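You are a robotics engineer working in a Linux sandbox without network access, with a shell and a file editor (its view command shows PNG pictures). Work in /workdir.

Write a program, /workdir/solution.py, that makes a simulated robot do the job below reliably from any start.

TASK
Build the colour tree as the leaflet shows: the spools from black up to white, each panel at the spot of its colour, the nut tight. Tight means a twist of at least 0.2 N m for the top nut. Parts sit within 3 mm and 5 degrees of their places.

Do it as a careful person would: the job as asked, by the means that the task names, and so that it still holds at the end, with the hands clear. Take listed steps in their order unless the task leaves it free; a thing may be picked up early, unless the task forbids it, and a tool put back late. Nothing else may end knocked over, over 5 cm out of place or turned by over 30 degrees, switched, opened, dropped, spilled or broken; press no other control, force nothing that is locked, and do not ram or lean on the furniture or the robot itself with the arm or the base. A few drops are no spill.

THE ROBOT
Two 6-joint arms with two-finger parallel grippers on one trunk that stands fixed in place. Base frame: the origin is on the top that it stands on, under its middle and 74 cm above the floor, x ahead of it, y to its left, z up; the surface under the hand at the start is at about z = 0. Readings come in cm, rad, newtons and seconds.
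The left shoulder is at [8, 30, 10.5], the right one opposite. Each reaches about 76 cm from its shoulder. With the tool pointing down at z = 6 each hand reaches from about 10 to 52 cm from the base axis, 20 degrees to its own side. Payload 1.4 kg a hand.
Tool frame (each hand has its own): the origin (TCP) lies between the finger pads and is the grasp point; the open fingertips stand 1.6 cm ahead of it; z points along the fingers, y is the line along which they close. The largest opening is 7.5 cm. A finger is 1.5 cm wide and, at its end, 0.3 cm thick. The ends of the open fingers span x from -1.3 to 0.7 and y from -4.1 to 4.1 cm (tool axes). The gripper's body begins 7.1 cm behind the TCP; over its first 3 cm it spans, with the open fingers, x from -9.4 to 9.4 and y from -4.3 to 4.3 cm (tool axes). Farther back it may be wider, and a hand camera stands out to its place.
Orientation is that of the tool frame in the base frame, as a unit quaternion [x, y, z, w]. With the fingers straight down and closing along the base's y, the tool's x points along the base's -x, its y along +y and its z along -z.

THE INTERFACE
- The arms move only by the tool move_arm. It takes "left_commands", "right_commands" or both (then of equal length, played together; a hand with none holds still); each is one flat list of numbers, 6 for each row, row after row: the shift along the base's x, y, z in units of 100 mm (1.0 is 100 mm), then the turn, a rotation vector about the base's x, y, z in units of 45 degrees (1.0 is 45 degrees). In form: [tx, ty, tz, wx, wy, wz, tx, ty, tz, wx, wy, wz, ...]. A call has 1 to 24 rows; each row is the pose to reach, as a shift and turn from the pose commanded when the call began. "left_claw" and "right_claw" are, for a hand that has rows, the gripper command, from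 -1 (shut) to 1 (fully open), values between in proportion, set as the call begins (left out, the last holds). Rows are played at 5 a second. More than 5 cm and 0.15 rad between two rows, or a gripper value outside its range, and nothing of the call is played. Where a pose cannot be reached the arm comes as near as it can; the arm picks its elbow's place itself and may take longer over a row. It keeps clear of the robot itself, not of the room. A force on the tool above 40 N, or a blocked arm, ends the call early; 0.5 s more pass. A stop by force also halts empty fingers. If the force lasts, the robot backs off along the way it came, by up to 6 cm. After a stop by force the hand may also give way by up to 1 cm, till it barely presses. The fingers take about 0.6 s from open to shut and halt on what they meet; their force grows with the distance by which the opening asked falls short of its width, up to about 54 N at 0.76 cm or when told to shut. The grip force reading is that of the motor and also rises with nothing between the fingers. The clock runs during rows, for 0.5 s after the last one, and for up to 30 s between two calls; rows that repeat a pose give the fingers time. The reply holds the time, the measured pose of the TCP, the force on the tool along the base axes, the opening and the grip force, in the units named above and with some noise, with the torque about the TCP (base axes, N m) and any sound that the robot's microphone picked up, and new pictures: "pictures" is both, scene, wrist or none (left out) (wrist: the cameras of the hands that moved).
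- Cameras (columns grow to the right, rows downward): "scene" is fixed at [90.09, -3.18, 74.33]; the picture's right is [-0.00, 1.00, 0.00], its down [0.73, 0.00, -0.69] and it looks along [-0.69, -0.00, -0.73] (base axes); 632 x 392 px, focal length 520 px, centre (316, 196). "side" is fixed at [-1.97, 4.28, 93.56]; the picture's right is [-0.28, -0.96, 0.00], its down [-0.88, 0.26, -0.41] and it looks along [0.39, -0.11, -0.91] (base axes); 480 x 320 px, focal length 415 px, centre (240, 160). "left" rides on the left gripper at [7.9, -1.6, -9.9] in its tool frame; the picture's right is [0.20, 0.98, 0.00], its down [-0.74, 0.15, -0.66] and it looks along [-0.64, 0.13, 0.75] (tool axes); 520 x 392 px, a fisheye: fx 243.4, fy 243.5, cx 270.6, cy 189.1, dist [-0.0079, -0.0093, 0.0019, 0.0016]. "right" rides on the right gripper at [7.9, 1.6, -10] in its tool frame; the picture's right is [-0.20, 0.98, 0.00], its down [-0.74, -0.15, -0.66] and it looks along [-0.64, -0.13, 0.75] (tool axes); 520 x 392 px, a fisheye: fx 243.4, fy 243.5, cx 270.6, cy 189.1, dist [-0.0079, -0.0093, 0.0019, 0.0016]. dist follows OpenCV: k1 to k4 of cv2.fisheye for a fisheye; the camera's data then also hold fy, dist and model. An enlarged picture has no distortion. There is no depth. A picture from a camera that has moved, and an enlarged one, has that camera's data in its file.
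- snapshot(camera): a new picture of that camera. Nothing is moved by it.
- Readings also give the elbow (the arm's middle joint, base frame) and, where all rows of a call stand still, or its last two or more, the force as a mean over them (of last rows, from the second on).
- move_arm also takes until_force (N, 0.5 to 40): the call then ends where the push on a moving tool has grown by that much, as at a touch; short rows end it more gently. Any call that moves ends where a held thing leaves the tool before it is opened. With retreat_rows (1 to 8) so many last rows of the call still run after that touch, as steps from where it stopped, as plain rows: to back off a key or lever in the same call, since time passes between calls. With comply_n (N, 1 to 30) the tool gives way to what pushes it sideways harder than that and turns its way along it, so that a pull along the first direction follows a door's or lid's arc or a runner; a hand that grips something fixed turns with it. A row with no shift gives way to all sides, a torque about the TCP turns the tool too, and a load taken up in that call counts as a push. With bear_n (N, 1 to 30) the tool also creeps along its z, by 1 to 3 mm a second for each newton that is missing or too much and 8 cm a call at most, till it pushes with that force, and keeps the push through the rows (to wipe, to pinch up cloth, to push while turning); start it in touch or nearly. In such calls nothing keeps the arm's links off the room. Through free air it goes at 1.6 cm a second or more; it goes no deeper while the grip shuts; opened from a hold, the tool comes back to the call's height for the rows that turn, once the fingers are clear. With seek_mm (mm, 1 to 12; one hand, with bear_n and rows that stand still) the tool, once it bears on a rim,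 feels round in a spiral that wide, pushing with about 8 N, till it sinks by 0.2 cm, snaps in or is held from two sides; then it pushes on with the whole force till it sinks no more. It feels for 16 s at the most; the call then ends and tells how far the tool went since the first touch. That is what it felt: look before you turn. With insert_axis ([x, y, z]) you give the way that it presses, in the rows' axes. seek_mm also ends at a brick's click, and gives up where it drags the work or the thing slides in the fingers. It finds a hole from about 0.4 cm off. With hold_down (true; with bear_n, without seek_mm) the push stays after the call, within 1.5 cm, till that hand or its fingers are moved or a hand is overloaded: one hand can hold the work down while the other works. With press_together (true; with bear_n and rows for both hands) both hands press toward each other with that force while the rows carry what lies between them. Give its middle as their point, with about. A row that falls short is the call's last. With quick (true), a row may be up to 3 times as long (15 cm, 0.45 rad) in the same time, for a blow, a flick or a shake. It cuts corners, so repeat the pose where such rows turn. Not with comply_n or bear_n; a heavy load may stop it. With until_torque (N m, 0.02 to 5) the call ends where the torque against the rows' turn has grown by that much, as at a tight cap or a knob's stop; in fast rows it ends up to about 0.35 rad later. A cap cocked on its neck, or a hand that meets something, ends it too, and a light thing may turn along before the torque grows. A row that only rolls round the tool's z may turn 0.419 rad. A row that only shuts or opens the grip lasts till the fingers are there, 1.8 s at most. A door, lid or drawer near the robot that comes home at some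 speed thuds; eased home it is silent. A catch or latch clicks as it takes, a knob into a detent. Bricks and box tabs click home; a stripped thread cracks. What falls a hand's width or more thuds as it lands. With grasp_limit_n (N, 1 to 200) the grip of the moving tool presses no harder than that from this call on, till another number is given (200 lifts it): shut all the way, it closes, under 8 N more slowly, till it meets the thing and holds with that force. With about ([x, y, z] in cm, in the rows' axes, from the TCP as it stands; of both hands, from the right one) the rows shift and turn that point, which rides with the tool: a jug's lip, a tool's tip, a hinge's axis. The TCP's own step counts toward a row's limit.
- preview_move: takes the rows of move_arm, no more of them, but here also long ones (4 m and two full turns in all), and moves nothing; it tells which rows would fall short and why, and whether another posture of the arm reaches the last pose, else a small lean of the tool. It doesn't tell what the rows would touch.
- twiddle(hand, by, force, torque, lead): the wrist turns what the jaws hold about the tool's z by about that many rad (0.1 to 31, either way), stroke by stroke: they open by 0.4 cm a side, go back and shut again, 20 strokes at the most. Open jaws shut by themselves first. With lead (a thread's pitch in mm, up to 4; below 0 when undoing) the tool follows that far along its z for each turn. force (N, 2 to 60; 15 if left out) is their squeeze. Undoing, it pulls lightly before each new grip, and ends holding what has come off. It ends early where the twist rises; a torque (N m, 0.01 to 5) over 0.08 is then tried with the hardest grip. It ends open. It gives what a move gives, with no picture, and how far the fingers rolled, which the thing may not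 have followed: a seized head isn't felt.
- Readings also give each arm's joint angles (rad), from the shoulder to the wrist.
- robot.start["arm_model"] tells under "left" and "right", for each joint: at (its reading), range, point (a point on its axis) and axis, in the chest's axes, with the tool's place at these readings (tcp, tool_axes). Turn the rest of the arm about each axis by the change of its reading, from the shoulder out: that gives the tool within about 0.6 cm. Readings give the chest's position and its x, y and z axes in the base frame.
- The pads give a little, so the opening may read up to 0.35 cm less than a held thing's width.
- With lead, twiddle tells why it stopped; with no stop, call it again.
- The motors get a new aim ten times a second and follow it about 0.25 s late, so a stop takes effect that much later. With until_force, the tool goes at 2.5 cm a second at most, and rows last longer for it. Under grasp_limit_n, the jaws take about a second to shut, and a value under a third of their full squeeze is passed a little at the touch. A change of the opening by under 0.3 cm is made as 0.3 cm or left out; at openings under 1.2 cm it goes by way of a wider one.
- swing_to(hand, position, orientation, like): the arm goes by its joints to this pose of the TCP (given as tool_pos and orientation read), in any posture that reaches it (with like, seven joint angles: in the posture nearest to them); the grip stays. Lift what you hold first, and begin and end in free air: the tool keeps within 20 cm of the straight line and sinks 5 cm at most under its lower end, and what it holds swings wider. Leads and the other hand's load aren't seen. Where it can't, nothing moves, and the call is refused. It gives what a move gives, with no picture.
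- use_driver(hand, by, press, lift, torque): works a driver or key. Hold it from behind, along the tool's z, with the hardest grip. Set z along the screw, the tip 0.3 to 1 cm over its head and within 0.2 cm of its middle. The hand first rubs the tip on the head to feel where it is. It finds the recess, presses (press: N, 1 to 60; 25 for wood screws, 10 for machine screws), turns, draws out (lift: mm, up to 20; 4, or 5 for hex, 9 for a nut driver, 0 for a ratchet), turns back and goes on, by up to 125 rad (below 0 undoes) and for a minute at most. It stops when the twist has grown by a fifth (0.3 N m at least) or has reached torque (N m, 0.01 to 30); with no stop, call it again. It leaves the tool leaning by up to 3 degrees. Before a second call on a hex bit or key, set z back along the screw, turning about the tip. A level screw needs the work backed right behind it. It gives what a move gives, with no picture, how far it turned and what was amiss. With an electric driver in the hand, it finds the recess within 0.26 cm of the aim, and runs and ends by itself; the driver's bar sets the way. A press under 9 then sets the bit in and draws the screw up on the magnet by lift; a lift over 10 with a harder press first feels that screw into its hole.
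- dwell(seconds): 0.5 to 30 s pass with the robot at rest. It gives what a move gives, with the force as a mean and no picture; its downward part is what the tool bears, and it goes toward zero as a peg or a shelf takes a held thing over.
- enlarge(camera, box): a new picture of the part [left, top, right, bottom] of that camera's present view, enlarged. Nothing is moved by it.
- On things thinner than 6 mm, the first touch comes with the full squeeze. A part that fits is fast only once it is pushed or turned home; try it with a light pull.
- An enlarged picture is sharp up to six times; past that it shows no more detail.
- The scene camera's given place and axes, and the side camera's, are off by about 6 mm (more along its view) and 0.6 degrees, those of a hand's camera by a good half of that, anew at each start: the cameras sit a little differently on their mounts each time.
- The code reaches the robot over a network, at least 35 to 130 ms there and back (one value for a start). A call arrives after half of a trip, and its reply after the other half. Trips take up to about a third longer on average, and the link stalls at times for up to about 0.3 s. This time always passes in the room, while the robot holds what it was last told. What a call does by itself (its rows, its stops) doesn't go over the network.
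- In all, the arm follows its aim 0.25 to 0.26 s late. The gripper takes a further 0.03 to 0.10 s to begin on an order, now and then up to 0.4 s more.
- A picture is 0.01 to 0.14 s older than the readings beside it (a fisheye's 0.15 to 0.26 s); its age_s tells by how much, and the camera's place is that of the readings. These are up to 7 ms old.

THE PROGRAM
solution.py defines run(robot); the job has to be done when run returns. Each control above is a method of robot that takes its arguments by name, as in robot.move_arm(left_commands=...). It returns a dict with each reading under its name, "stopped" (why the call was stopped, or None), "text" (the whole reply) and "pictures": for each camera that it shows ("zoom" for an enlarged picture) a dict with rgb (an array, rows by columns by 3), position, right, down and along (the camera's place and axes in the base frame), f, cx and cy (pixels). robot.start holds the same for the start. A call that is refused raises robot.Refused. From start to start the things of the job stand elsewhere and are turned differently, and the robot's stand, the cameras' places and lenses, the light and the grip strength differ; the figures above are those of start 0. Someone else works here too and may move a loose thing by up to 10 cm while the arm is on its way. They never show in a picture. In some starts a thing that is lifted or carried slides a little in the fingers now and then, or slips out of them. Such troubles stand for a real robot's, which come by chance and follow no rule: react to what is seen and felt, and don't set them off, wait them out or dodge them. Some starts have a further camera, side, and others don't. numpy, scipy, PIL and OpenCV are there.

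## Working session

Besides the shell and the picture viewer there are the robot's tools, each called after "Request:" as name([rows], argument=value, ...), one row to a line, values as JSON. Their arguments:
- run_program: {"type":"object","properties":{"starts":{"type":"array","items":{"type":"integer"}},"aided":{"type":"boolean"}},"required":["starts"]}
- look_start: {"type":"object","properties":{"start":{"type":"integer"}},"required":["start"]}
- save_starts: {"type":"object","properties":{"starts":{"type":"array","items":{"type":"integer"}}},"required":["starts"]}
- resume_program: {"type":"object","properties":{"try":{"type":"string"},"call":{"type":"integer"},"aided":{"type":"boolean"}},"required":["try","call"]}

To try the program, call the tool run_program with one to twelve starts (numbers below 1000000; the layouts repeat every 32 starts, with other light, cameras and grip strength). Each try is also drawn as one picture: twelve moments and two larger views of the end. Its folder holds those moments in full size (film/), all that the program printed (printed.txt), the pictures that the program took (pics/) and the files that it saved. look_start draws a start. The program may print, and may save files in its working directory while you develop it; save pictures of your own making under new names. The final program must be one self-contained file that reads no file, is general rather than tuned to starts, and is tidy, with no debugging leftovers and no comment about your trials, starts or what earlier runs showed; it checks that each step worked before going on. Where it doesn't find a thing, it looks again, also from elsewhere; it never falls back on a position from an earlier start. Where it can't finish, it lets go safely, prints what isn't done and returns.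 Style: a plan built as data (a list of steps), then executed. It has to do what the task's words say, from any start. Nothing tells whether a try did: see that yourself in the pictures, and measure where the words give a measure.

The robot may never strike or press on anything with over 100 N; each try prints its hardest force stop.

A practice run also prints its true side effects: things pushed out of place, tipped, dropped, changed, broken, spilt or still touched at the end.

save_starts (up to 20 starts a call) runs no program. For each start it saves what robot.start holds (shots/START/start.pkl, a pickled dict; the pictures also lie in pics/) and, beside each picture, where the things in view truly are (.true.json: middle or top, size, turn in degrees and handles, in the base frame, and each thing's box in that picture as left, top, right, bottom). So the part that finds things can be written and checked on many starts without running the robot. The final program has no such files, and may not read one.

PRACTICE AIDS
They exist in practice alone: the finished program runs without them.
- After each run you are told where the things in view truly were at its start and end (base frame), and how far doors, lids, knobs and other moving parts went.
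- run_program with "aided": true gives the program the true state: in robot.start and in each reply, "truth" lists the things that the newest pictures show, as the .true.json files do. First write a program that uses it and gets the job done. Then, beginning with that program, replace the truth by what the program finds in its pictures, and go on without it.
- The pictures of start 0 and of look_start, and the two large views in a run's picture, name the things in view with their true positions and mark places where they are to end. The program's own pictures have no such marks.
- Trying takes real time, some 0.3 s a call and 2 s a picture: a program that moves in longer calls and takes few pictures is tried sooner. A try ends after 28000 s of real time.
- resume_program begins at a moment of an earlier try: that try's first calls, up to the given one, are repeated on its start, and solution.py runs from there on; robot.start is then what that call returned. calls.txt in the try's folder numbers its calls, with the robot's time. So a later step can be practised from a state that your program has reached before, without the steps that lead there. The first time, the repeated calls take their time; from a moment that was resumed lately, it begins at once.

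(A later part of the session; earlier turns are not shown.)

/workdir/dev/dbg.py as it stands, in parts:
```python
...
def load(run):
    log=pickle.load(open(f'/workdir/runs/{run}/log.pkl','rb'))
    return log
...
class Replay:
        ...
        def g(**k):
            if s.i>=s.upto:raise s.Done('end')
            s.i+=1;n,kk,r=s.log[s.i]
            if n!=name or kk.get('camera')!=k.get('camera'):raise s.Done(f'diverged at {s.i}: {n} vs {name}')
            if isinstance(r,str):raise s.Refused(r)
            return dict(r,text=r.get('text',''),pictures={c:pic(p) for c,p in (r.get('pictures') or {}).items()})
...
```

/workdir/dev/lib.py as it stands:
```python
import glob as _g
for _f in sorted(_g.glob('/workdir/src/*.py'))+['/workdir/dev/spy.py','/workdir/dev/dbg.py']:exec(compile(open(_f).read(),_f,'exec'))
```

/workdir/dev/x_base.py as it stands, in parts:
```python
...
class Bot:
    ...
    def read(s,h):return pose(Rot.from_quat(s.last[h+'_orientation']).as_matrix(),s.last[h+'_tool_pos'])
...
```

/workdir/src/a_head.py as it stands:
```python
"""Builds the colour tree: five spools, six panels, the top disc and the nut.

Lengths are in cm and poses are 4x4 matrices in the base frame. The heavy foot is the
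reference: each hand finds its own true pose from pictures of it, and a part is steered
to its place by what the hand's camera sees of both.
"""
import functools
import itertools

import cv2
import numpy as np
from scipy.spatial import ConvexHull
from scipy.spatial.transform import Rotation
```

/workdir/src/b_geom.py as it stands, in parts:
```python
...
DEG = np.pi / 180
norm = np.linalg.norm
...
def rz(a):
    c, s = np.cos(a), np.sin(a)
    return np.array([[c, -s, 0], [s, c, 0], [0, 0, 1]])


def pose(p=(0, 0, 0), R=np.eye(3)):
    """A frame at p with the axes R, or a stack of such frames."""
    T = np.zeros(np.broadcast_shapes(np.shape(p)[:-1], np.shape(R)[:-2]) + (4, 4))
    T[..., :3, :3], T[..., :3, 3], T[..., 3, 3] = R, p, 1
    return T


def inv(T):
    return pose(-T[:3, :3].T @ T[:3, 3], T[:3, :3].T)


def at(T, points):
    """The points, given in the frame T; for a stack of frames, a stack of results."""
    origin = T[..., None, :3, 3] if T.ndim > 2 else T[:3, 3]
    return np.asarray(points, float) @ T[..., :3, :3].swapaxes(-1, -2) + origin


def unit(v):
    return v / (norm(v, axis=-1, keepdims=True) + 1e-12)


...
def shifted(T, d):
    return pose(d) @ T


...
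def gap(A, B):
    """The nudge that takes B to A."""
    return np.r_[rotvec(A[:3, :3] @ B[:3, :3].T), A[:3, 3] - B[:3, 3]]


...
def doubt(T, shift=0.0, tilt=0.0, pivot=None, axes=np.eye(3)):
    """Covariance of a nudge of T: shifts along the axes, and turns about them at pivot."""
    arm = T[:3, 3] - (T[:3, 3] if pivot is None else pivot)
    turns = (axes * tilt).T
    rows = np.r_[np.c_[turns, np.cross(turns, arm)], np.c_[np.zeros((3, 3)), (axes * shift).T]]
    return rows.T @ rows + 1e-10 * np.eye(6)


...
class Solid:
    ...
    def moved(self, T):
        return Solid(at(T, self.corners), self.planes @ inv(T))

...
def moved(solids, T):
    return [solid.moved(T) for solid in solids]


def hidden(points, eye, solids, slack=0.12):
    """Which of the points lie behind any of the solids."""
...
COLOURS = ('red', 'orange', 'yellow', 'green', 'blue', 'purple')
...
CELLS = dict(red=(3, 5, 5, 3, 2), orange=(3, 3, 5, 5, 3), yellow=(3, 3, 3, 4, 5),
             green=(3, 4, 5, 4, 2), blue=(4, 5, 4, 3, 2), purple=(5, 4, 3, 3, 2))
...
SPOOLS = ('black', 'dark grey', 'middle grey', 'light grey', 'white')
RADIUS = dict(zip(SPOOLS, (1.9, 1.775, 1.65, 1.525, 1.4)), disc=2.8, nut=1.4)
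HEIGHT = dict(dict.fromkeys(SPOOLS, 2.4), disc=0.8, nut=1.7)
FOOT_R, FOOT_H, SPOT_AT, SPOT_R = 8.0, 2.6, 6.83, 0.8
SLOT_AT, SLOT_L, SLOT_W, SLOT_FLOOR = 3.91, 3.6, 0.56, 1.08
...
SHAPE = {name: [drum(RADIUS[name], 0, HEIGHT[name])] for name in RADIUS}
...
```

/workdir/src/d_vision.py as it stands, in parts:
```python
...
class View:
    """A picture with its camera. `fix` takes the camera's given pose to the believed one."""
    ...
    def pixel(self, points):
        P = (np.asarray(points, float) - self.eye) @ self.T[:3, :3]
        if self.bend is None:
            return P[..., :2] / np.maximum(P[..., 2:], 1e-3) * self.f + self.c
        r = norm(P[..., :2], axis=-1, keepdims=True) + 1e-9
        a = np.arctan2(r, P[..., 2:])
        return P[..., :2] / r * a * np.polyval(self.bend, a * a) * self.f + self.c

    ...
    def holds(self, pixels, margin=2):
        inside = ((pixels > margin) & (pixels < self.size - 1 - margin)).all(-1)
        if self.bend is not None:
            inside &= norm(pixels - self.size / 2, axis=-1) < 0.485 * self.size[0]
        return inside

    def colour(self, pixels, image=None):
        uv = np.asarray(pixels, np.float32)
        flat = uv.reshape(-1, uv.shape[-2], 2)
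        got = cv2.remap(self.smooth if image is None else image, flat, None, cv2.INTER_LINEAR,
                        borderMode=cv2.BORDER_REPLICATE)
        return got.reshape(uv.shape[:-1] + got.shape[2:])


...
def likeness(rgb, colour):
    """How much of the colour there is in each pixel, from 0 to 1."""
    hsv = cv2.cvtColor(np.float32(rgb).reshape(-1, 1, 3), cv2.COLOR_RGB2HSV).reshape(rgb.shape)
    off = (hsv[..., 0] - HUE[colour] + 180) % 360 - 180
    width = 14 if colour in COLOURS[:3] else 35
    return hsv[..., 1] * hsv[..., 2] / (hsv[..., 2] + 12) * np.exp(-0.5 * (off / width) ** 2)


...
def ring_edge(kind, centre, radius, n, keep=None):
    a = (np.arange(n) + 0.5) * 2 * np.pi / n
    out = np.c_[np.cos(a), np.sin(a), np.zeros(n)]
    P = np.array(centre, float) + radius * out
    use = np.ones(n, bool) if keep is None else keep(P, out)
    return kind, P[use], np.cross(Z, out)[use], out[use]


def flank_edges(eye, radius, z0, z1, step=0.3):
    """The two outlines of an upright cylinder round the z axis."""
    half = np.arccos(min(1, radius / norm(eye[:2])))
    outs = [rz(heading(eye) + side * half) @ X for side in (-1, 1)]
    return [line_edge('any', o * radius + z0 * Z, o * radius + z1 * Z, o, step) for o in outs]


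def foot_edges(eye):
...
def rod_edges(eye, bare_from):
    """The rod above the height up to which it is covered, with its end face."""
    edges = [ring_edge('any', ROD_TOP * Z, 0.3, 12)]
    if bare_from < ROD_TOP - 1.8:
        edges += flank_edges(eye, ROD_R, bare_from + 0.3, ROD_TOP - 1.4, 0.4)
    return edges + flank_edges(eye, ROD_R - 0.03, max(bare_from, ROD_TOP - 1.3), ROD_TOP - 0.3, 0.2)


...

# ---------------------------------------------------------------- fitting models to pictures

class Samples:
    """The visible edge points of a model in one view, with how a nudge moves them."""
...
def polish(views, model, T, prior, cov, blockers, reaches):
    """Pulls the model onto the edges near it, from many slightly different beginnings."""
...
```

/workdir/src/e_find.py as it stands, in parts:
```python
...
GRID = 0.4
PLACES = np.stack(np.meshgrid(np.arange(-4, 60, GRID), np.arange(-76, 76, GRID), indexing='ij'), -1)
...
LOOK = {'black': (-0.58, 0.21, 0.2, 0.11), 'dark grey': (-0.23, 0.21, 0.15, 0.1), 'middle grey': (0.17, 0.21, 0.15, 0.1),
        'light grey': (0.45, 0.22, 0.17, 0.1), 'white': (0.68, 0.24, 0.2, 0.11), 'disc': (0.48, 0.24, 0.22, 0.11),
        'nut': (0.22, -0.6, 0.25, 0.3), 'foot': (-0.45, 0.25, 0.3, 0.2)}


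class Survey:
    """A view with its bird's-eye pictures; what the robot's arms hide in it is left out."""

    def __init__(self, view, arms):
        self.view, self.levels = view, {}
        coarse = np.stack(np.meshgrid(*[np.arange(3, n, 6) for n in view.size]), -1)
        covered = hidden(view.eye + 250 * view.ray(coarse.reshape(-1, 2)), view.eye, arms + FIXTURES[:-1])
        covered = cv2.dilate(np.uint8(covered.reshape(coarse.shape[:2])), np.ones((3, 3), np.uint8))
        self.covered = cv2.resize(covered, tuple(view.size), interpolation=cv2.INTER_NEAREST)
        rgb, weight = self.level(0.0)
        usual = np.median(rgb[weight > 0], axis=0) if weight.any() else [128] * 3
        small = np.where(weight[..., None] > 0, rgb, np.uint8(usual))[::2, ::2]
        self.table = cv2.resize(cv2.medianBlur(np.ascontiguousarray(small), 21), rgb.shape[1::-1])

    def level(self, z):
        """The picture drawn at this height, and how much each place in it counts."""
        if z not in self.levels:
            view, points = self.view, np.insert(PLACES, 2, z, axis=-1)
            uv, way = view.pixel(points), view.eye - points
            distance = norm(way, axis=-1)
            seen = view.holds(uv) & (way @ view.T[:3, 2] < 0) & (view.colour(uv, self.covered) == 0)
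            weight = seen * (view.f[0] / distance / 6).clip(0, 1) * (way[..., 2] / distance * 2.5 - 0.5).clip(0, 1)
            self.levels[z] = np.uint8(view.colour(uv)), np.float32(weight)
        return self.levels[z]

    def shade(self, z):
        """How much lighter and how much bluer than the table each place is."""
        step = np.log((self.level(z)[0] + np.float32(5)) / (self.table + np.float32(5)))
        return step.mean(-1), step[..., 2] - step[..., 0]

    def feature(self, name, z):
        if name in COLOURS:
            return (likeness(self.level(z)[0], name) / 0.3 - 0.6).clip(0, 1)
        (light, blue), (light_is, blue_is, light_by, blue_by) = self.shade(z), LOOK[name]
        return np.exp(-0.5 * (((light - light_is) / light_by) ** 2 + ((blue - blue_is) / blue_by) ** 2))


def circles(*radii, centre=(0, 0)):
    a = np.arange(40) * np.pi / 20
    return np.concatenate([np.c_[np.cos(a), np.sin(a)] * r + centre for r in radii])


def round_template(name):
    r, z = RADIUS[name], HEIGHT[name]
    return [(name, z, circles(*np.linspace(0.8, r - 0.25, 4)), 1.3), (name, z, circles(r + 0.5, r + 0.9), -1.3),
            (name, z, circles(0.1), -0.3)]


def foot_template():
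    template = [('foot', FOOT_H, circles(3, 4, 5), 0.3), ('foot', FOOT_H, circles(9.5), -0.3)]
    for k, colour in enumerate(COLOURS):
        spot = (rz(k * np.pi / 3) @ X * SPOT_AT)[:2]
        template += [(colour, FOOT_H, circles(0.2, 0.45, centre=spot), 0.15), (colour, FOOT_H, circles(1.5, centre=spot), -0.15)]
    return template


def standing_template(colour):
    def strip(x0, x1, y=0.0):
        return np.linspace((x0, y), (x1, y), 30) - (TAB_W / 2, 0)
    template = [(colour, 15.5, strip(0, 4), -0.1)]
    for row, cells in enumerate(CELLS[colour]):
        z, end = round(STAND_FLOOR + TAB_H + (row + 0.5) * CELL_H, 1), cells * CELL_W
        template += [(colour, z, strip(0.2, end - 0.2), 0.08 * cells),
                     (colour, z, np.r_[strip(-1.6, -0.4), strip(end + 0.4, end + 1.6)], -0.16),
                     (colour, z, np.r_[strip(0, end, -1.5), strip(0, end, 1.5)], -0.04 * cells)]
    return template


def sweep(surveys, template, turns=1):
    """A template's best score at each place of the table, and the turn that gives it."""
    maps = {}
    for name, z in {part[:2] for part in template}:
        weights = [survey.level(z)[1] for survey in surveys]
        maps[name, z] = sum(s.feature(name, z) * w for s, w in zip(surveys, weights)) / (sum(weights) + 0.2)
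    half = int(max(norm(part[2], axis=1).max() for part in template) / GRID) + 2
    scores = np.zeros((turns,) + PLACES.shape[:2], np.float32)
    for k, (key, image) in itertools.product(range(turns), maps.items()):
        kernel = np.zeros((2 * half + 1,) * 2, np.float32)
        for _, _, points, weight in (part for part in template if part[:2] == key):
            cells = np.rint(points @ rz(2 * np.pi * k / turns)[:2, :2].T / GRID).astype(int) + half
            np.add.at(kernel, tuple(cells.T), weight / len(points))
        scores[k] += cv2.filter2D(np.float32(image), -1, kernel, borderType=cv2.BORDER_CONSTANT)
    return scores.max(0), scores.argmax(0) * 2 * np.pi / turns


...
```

```bash
cd /workdir; python3 - <<'E'
s=open('/workdir/src/e_find.py').read()
a=s.index("        rgb, weight = self.level(0.0)");b=s.index("    def level(")
s=s[:a]+'''        rgb, weight = self.level(0.0)
        logs = np.log(rgb + np.float32(5))
        usual = np.median(logs[weight > 0], axis=0) if weight.any() else 0
        step = logs - usual
        plain = np.float32((weight > 0) & (np.ptp(step, axis=-1) < 0.1) & (np.abs(step[..., 1]) < 0.5))[..., None]
        self.table = usual + cv2.blur(step * plain, (31, 31)) / (cv2.blur(plain, (31, 31))[..., None] + 0.02)

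'''+s[b:]
s=s.replace("step = np.log((self.level(z)[0] + np.float32(5)) / (self.table + np.float32(5)))","step = np.log(self.level(z)[0] + np.float32(5)) - self.table")
s=s.replace("'nut': (0.22, -0.6, 0.25, 0.3)","'nut': (0.2, -0.65, 0.35, 0.25)")
s=s.replace("circles(*np.linspace(0.8, r - 0.25, 4))","circles(*np.linspace(0.75, r - 0.3, 4))").replace("circles(r + 0.5, r + 0.9)","circles(r + 0.6, r + 1.1)")
open('/workdir/src/e_find.py','w').write(s)
E
python3 dev/m12.py round all fixed & python3 dev/m12.py panel wc fixed > /tmp/o1; wait; cat /tmp/o1
```

```text
0 all bla 0.37!/0.42 | dar 0.79/0.30 | mid 0.94/0.30 | lig 1.02/0.33 | whi 0.77/0.20 | dis 0.93/0.31 | nut 0.30/0.17 6.4
0 fix bla 0.31!/0.46 | dar 0.86/0.32 | mid 0.90/0.31 | lig 0.90/0.47 | whi 0.86/0.32 | dis 0.99/0.53 | nut 0.47/0.26 6.4
2 all bla 0.84/0.37 | dar 0.69/0.37 | mid 0.95/0.36 | lig 0.85!/0.27 | whi 0.69/0.07 | dis 0.46/0.17 | nut 0.24/0.12 3.1
2 fix bla 0.60/0.31 | dar 0.00!/0.32 | mid 0.82/0.35 | lig 0.78/0.35 | whi 0.85/0.27 | dis 0.00!/0.25 | nut 0.00!/0.32 3.1
5 all bla 0.66/0.31 | dar 0.87/0.39 | mid 1.07/0.25 | lig 1.08/0.20 | whi 0.96/0.13 | dis 0.86/0.17 | nut 0.42/0.21 2.5
5 fix bla 0.67/0.35 | dar 0.46/0.40 | mid 0.76/0.30 | lig 0.66/0.28 | whi 0.43!/0.24 | dis 0.53/0.20 | nut 0.40/0.26 2.5
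6 all bla 1.00/0.28 | dar 0.94/0.38 | mid 0.94/0.25 | lig 1.12/0.24 | whi 1.14/0.14 | dis 1.10/0.28 | nut 0.41/0.21 9.3
6 fix bla 0.66/0.31 | dar 0.72/0.41 | mid 0.89/0.31 | lig 0.99/0.25 | whi 0.86/0.21 | dis 0.79/0.28 | nut 0.30!/0.34 9.4
8 all bla 0.58/0.34 | dar 0.95/0.41 | mid 0.92/0.32 | lig 1.05/0.29 | whi 0.94/0.20 | dis 0.99/0.20 | nut 0.48/0.19 3.9
8 fix bla 0.30/0.29 | dar 0.75/0.41 | mid 0.68/0.24 | lig 0.62/0.29 | whi 0.16!/0.27 | dis 0.76/0.25 | nut 0.44!/0.44 4.0
10 all bla 0.94/0.35 | dar 0.96/0.50 | mid 1.00/0.23 | lig 1.02/0.24 | whi 1.02/0.17 | dis 1.02/0.24 | nut 0.65/0.22 2.6
10 fix bla 0.60/0.32 | dar 0.75/0.51 | mid 0.96/0.37 | lig 0.72/0.25 | whi 1.01/0.27 | dis 0.69/0.26 | nut 0.92/0.53 2.7
13 all bla 0.78/0.38 | dar 0.87/0.36 | mid 0.89/0.35 | lig 0.83/0.17 | whi 0.86/0.06 | dis 0.63/0.23 | nut 0.41/0.17 2.6
13 fix bla 0.70/0.45 | dar 0.36!/0.39 | mid 0.70/0.26 | lig 0.79/0.23 | whi 0.00!/0.26 | dis 0.78/0.27 | nut 0.28!/0.29 2.7
15 all bla 0.92/0.50 | dar 0.92/0.42 | mid 0.92/0.27 | lig 1.01/0.26 | whi 0.92/0.14 | dis 0.92/0.20 | nut 0.15!/0.27 3.3
15 fix bla 0.87/0.28 | dar 0.61/0.43 | mid 0.75/0.26 | lig 0.86/0.49 | whi 0.00!/0.19 | dis 0.00!/0.29 | nut 0.49/0.35 3.4
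0 wc red 0.54/0.28 0.7 -3 | ora 0.36/0.35 34.7 63 | yel 0.44/0.43 3.6 177 | gre 0.34/0.23 0.4 -3 | blu 0.56/0.11 0.2 -5 | pur 0.27/0.24 2.4 -12 13.9
0 fix red 0.81/0.63 0.3 -3 | ora 0.42/0.40 9.0 3 | yel 0.67/0.29 3.6 177 | gre 0.43/0.38 0.2 -3 | blu 0.55/0.47 0.2 -5 | pur 0.44/0.42 2.4 -12 19.0
2 wc red 0.59/0.52 0.2 0 | ora 0.73/0.61 99.7 154 | yel 0.73/0.25 0.3 172 | gre 0.35/0.26 0.2 0 | blu 0.56/0.45 0.3 -4 | pur 0.09/0.09 0.7 -4 12.9
2 fix red 0.62/0.40 0.8 0 | ora 0.74/0.61 99.7 154 | yel 0.79/0.25 0.6 172 | gre 0.20/0.20 2.2 7 | blu 0.48/0.40 0.3 4 | pur 0.13/0.13 31.8 42 18.8
5 wc red 0.49/0.39 0.4 3 | ora 0.51/0.50 102.1 -61 | yel 0.48/0.37 0.3 10 | gre 0.32/0.09 0.1 -5 | blu 0.70/0.14 0.3 -2 | pur 0.09/0.08 0.6 6 7.5
5 fix red 0.59/0.54 1.3 -12 | ora 0.51/0.50 102.1 -61 | yel 0.52/0.36 1.3 3 | gre 0.40/0.26 0.5 -5 | blu 0.58/0.53 0.3 -2 | pur 0.21/0.21 30.0 -122 12.7
6 wc red 0.56/0.29 0.4 0 | ora 0.57/0.32 1.6 -13 | yel 0.56/0.25 0.4 0 | gre 0.32/0.09 0.4 0 | blu 0.48/0.41 0.5 -6 | pur 0.11/0.09 32.7 -125 7.7
6 fix red 0.64/0.43 0.4 0 | ora 0.49/0.41 5.3 167 | yel 0.67/0.34 0.4 0 | gre 0.25/0.19 0.4 0 | blu 0.42/0.24 1.0 2 | pur 0.22/0.18 34.7 -21 12.9
8 wc red 0.53/0.35 0.6 0 | ora 0.43/0.41 0.3 -7 | yel 0.44/0.28 0.4 0 | gre 0.41/0.28 0.1 0 | blu 0.42/0.14 0.2 -7 | pur 0.15/0.08 0.6 -7 7.7
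8 fix red 0.46/0.43 2.3 23 | ora 0.50/0.35 3.9 158 | yel 0.44/0.39 28.9 90 | gre 0.25/0.20 0.1 -7 | blu 0.31/0.30 0.7 -7 | pur 0.16/0.11 32.3 -7 12.9
10 wc red 0.43/0.37 0.3 -0 | ora 0.44/0.42 1.4 -9 | yel 0.55/0.25 0.1 -0 | gre 0.26/0.17 0.5 -0 | blu 0.56/0.15 0.3 -9 | pur 0.16/0.11 2.6 43 7.8
10 fix red 0.53/0.52 0.1 -0 | ora 0.46/0.44 3.4 148 | yel 0.63/0.30 0.1 -0 | gre 0.24/0.20 19.1 -46 | blu 0.43/0.39 0.7 -1 | pur 0.29/0.24 39.2 -9 13.0
13 wc red 0.47/0.32 0.8 6 | ora 0.38/0.38 123.0 36 | yel 0.59/0.16 0.1 6 | gre 0.44/0.08 0.3 -1 | blu 0.70/0.13 0.5 -1 | pur 0.08/0.06 1.7 59 7.8
13 fix red 0.55/0.32 1.0 6 | ora 0.50/0.48 0.3 -106 | yel 0.51/0.29 0.3 6 | gre 0.20/0.18 0.3 -1 | blu 0.54/0.37 0.2 6 | pur 0.18/0.07 1.5 22 13.1
15 wc red 0.50/0.21 0.1 -5 | ora 0.49/0.41 104.1 124 | yel 0.57/0.47 0.1 11 | gre 0.30/0.12 0.3 -5 | blu 0.60/0.42 0.3 4 | pur 0.08/0.08 27.3 86 7.5
15 fix red 0.73/0.63 0.1 -5 | ora 0.49/0.49 104.1 124 | yel 0.65/0.44 0.1 -5 | gre 0.31/0.24 0.6 -5 | blu 0.51/0.31 0.4 -4 | pur 0.15/0.10 26.1 93 12.7
```

```bash
cd /workdir; cat > /tmp/t.py <<'E'
exec(open('dev/lib.py').read())
S={};crops={}
for s in (0,2,5,6,8,10,13,15):
    W,alb=pickle.load(open(f'/tmp/alb{s}.pkl','rb'));things=[x for n in COLOURS+('foot',) for x in moved(SHAPE[n],W[n])]
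    for cam,kind,p,fix,arms in alb:
        if kind not in('whole','calib','scan'):continue
        v=View(p,fix)
        def add(n,P,B):
            uv=v.pixel(P);ok=v.holds(uv)&~hidden(P,v.eye,B,.5)&((P-v.eye)@v.T[:3,2]>0)
            if ok.sum()>=max(1,len(P)//3):
                c=np.median(v.colour(uv[ok]),0);h=cv2.cvtColor(c[None,None],cv2.COLOR_RGB2HSV)[0,0];h[0]=(h[0]+40)%360-40;S.setdefault(n,[]).append(h)
        for k,n in enumerate(COLOURS):
            if abs(unit(at(inv(W[n]),v.eye)-7*Z)[1])>.3:
                P=at(W[n],[(-1.75+(c+.5)*1.5,0,1.5+(r+.5)*2.4) for r in range(5) for c in range(CELLS[n][r])]);add(n,P,arms+things)
            add('spot '+n,at(W['foot'],[rz(k*np.pi/3)@X*SPOT_AT+FOOT_H*Z]),arms+things)
        for n in('red','orange'):add('wood',at(W[n],[(x,y,1.6) for x in(-3,0,4) for y in(-3,3)]),arms+things)
        add('table',np.array([(x,y,0) for x in (15,20,25) for y in(-20,-10,0,10,20)],float),arms+things)
for n,x in sorted(S.items()):
    x=np.array(x);print(f'{n:12}',len(x),'H',np.percentile(x[:,0],[5,50,95]).round(),'S',np.percentile(x[:,1],[5,50,95]),'V',np.percentile(x[:,2],[5,50,95]).round())
E
python3 /tmp/t.py
```

```text
blue         72 H [215. 218. 222.] S [0.46 0.68 0.74] V [ 77. 115. 153.]
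green        62 H [105. 123. 137.] S [0.33 0.45 0.6 ] V [39. 54. 97.]
orange       64 H [16. 25. 29.] S [0.5  0.71 0.85] V [128. 161. 211.]
purple       42 H [-34. 286. 316.] S [0.2  0.32 0.4 ] V [ 65. 110. 163.]
red          42 H [ 5.  8. 16.] S [0.48 0.6  0.69] V [ 60.  97. 143.]
spot blue    136 H [217. 220. 222.] S [0.47 0.59 0.72] V [168. 202. 251.]
spot green   140 H [113. 119. 127.] S [0.35 0.46 0.57] V [142. 170. 216.]
spot orange  124 H [17. 20. 23.] S [0.3  0.52 0.66] V [197. 232. 255.]
spot purple  135 H [263. 273. 280.] S [0.36 0.44 0.52] V [147. 181. 230.]
spot red     127 H [4. 5. 6.] S [0.45 0.65 0.77] V [185. 221. 254.]
spot yellow  132 H [39. 43. 54.] S [0.18 0.35 0.5 ] V [200. 228. 255.]
table        89 H [26. 34. 48.] S [0.14 0.22 0.31] V [100. 127. 166.]
wood         192 H [19. 23. 27.] S [0.35 0.45 0.51] V [ 84. 117. 167.]
yellow       46 H [34. 41. 47.] S [0.6  0.81 0.94] V [ 85. 127. 163.]
```

```bash
cd /workdir; python3 - <<'E'
s=open('/workdir/src/e_find.py').read()
s=s.replace('''        if name in COLOURS:
            return (likeness(self.level(z)[0], name) / 0.3 - 0.6).clip(0, 1)
''','''        """How much each place looks like a kind of part, or like a colour (name, least strength)."""
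        if name not in LOOK:
            return (likeness(self.level(z)[0], name[0]) / name[1] * 2.5 - 2).clip(0, 1)
''')
s=s.replace('''        template += [(colour, FOOT_H, circles(0.2, 0.45, centre=spot), 0.15), (colour, FOOT_H, circles(1.5, centre=spot), -0.15)]
''','''        template += [((colour, 0.22), FOOT_H, circles(0.2, 0.45, centre=spot), 0.15),
                     ((colour, 0.22), FOOT_H, circles(1.5, centre=spot), -0.15)]
''')
s=s.replace("    template = [(colour, 15.5,","    tint = colour, PANEL_TINT[colour]\n    template = [(tint, 15.5,").replace("(colour, z, ","(tint, z, ")
s=s.replace('''

class Survey:''','''PANEL_TINT = dict(red=0.38, orange=0.53, yellow=0.48, green=0.24, blue=0.3, purple=0.16)


class Survey:''')
a=s.index("def sweep(")
s=s[:a]+'''def sweep(surveys, template, turns=1, count=6):
    """The best few places and turns of a template on the table, as (score, pose)."""
    maps = {}
    for name, z in {part[:2] for part in template}:
        weights = [survey.level(z)[1] for survey in surveys]
        maps[name, z] = sum(s.feature(name, z) * w for s, w in zip(surveys, weights)) / (sum(weights) + 0.2)
    half = int(max(norm(part[2], axis=1).max() for part in template) / GRID) + 2
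    scores = np.zeros((turns,) + PLACES.shape[:2], np.float32)
    for k, (key, image) in itertools.product(range(turns), maps.items()):
        kernel = np.zeros((2 * half + 1,) * 2, np.float32)
        for _, _, points, weight in (part for part in template if part[:2] == key):
            cells = np.rint(points @ rz(2 * np.pi * k / turns)[:2, :2].T / GRID).astype(int) + half
            np.add.at(kernel, tuple(cells.T), weight / len(points))
        scores[k] += cv2.filter2D(np.float32(image), -1, kernel, borderType=cv2.BORDER_CONSTANT)
    best = np.argwhere((scores >= maximum_filter(scores, (turns // 4 + 1, 11, 11), mode='wrap')) & (scores > 0.1))
    best = best[np.argsort(-scores[tuple(best.T)])[:count]]
    return [(scores[k, i, j], pose((*PLACES[i, j], 0), rz(2 * np.pi * k / turns))) for k, i, j in best]
'''
open('/workdir/src/e_find.py','w').write(s)
s=open('/workdir/src/a_head.py').read()
s=s.replace("from scipy.spatial import","from scipy.ndimage import maximum_filter\nfrom scipy.spatial import")
open('/workdir/src/a_head.py','w').write(s)
s=open('/workdir/src/d_vision.py').read()
s=s.replace('''

# ---------------------------------------------------------------- fitting models''','''

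def round_edges(name, eye):
    r, top = RADIUS[name], HEIGHT[name]
    bottom = NUT_COLLAR if name == 'nut' else 0
    edges = [ring_edge('any', z * Z, r - 0.02, 40) for z in (bottom + 0.03, top - 0.03)]
    edges += [ring_edge('dark', z * Z, BORE[name], 12) for z, up in ((0, -1), (top, 1)) if up * unit(eye - z * Z)[2] > 0.3]
    return edges + flank_edges(eye, r, bottom, top, 0.25)


def model_of(name):
    """A thing's edges as seen from an eye in its frame, with the solids that hide its own far side."""
    if name == 'foot':
        return lambda eye: (foot_edges(eye) + rod_edges(eye, FOOT_H), SHAPE[name])
    return lambda eye: ((panel_edges if name in COLOURS else round_edges)(name, eye), SHAPE[name])


# ---------------------------------------------------------------- fitting models''')
open('/workdir/src/d_vision.py','w').write(s)
s=open('/workdir/src/b_geom.py').read()
s=s.replace("FOOT_R, FOOT_H,","BORE = dict(dict.fromkeys(SPOOLS, 0.55), disc=0.5, nut=0.45)\nNUT_COLLAR = 0.7\nFOOT_R, FOOT_H,",1)
open('/workdir/src/b_geom.py','w').write(s)
E
cat > dev/m13.py <<'E'
exec(open('dev/lib.py').read())
subsets=dict(all=lambda c,k:k in('whole','calib','scan'),wc=lambda c,k:k in('whole','calib'),fixed=lambda c,k:k=='whole',hands=lambda c,k:k in('calib','scan'))
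for s in (0,2,5,6,8,10,13,15):
    W,alb=pickle.load(open(f'/tmp/alb{s}.pkl','rb'));t=time.time()
    sv=[Survey(View(p,fix),arms) for c,k,p,fix,arms in alb if subsets[sys.argv[2]](c,k)];o=[]
    for n in (RADIUS if 'round' in sys.argv else COLOURS):
        pk=sweep(sv,round_template(n)) if n in RADIUS else sweep(sv,standing_template(n),48,4);R=[]
        for sc,T in pk:
            i,j=np.rint((T[:2,3]-PLACES[0,0])/GRID).astype(int);z=HEIGHT.get(n,8.1)
            vs=[v.view for v in sorted(sv,key=lambda v:-v.level(z)[1][i,j]/norm(v.view.eye-T[:3,3]))[:5] if v.level(z)[1][i,j]>0]
            if n in COLOURS:T=shifted(T,.6*Z);cov=doubt(T,[.5,.5,.15],np.array([2,1,6])*DEG,axes=T[:3,:3].T) if 0 else doubt(T,np.array([[.5],[.5],[.15]]),np.array([[2],[1],[6]])*DEG,axes=T[:3,:3].T)
            else:cov=doubt(T,np.array([[.4],[.4],[.1]]),.01)
            f=polish(vs,model_of(n),T,T,cov,[],(6,4,3));g=gap(f.T,W[n])
            d=norm(at(f.T,[2,0,6.75])-at(W[n],[2,0,6.75])) if n in COLOURS else norm(g[3:])
            good=d<1.2 and (n in RADIUS or abs(g[2])<.3);other=n in RADIUS and min(norm(T[:2,3]-W[m][:2,3]) for m in RADIUS)<1.5
            R.append((good,other,sc,f.support,d,g[2]/DEG))
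        a=max([r for r in R if r[0]],key=lambda r:r[3],default=(0,)*6);b=max([r for r in R if not r[0] and not r[1]],key=lambda r:r[2]+r[3],default=(0,)*6)
        o.append(f"{n[:3]} {a[2]:.2f}+{a[3]:.2f}/{b[2]:.2f}+{b[3]:.2f}"+(f" {a[4]:.1f} {a[5]:.0f}" if n in COLOURS else ''))
    print(s,'|'.join(o).replace('0.','.'),round(time.time()-t))
E
python3 dev/m13.py round all & python3 dev/m13.py panel all > /tmp/o1; wait; cat /tmp/o1
```

```text
0 bla .37+.74/.42+.34|dar .79+.77/.26+.31|mid .94+.82/.20+.44|lig 1.02+.71/.33+.35|whi .77+.83/.18+.42|dis .93+.76/.31+.31|nut .30+.66/.17+.41 7
2 bla .84+.84/.26+.42|dar .69+.85/.32+.26|mid .95+.80/.36+.30|lig .85+.77/.27+.36|whi .69+.75/.00+.00|dis .46+.63/.12+.35|nut .24+.67/.10+.42 14
5 bla .66+.86/.31+.31|dar .87+.89/.39+.29|mid 1.07+.76/.25+.35|lig 1.08+.81/.20+.34|whi .96+.74/.10+.35|dis .86+.62/.13+.38|nut .42+.72/.18+.44 4
6 bla 1.00+.92/.28+.39|dar .94+.90/.38+.35|mid .94+.81/.19+.33|lig 1.12+.83/.22+.43|whi 1.14+.75/.13+.37|dis 1.10+.75/.28+.32|nut .41+.74/.20+.48 4
8 bla .58+.89/.29+.40|dar .95+.90/.39+.46|mid .92+.83/.19+.51|lig 1.05+.82/.26+.44|whi .94+.80/.20+.35|dis .99+.74/.20+.28|nut .48+.70/.18+.49 6
10 bla .94+.88/.35+.30|dar .96+.84/.50+.35|mid 1.00+.82/.23+.39|lig 1.02+.76/.24+.39|whi 1.02+.69/.15+.38|dis 1.02+.67/.19+.31|nut .65+.71/.14+.45 4
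13 bla .78+.87/.38+.29|dar .87+.84/.33+.34|mid .89+.76/.35+.30|lig .83+.81/.17+.30|whi .86+.77/.00+.00|dis .63+.76/.23+.26|nut .41+.67/.11+.44 4
15 bla .92+.89/.36+.47|dar .92+.83/.26+.45|mid .92+.79/.23+.39|lig 1.01+.76/.26+.33|whi .92+.79/.13+.33|dis .92+.64/.20+.27|nut .15+.77/.16+.47 4
0 red .57+.51/.39+.28 .2 -0|ora .48+.47/.39+.33 .2 -0|yel .50+.43/.39+.27 .2 -1|gre .51+.61/.37+.37 .1 0|blu .57+.56/.45+.28 .2 -0|pur .32+.45/.26+.25 .4 -1 14
2 red .68+.57/.51+.30 .2 1|ora .45+.45/.34+.20 .2 1|yel .51+.57/.52+.40 .3 1|gre .63+.57/.45+.35 .2 1|blu .63+.61/.50+.35 .1 1|pur .44+.36/.34+.17 .2 1 17
5 red .47+.56/.39+.37 .2 -0|ora .38+.43/.31+.27 .2 1|yel .48+.52/.34+.30 .2 -1|gre .62+.59/.44+.34 .2 -1|blu .78+.65/.49+.32 .2 1|pur .23+.20/.20+.14 .4 -0 15
6 red .64+.58/.42+.25 .3 -0|ora .56+.40/.42+.25 .4 0|yel .65+.66/.44+.47 .2 -0|gre .58+.60/.43+.33 .3 0|blu .44+.42/.39+.26 .4 -1|pur .50+.37/.42+.24 .6 -0 11
8 red .39+.37/.29+.17 .3 -0|ora .58+.49/.42+.25 .3 -0|yel .48+.49/.37+.33 .2 3|gre .66+.70/.45+.31 .1 -0|blu .47+.60/.29+.29 .1 -0|pur .28+.18/.20+.20 .7 11 11
10 red .39+.60/.45+.18 .2 -0|ora .51+.49/.45+.29 .0 1|yel .52+.52/.34+.27 .2 -0|gre .38+.58/.29+.21 .1 -0|blu .58+.58/.47+.36 .1 0|pur .31+.32/.25+.16 .1 4 11
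13 red .45+.54/.39+.33 .1 0|ora .37+.49/.30+.29 .1 1|yel .52+.50/.34+.29 .2 0|gre .69+.66/.50+.36 .2 1|blu .75+.62/.60+.40 .2 0|pur .37+.34/.31+.23 .4 1 11
15 red .55+.54/.37+.33 .1 0|ora .47+.53/.43+.29 .2 1|yel .44+.52/.37+.38 .2 0|gre .50+.61/.41+.33 .1 0|blu .66+.66/.45+.33 .2 1|pur .13+.22/.13+.09 .2 1 11
```

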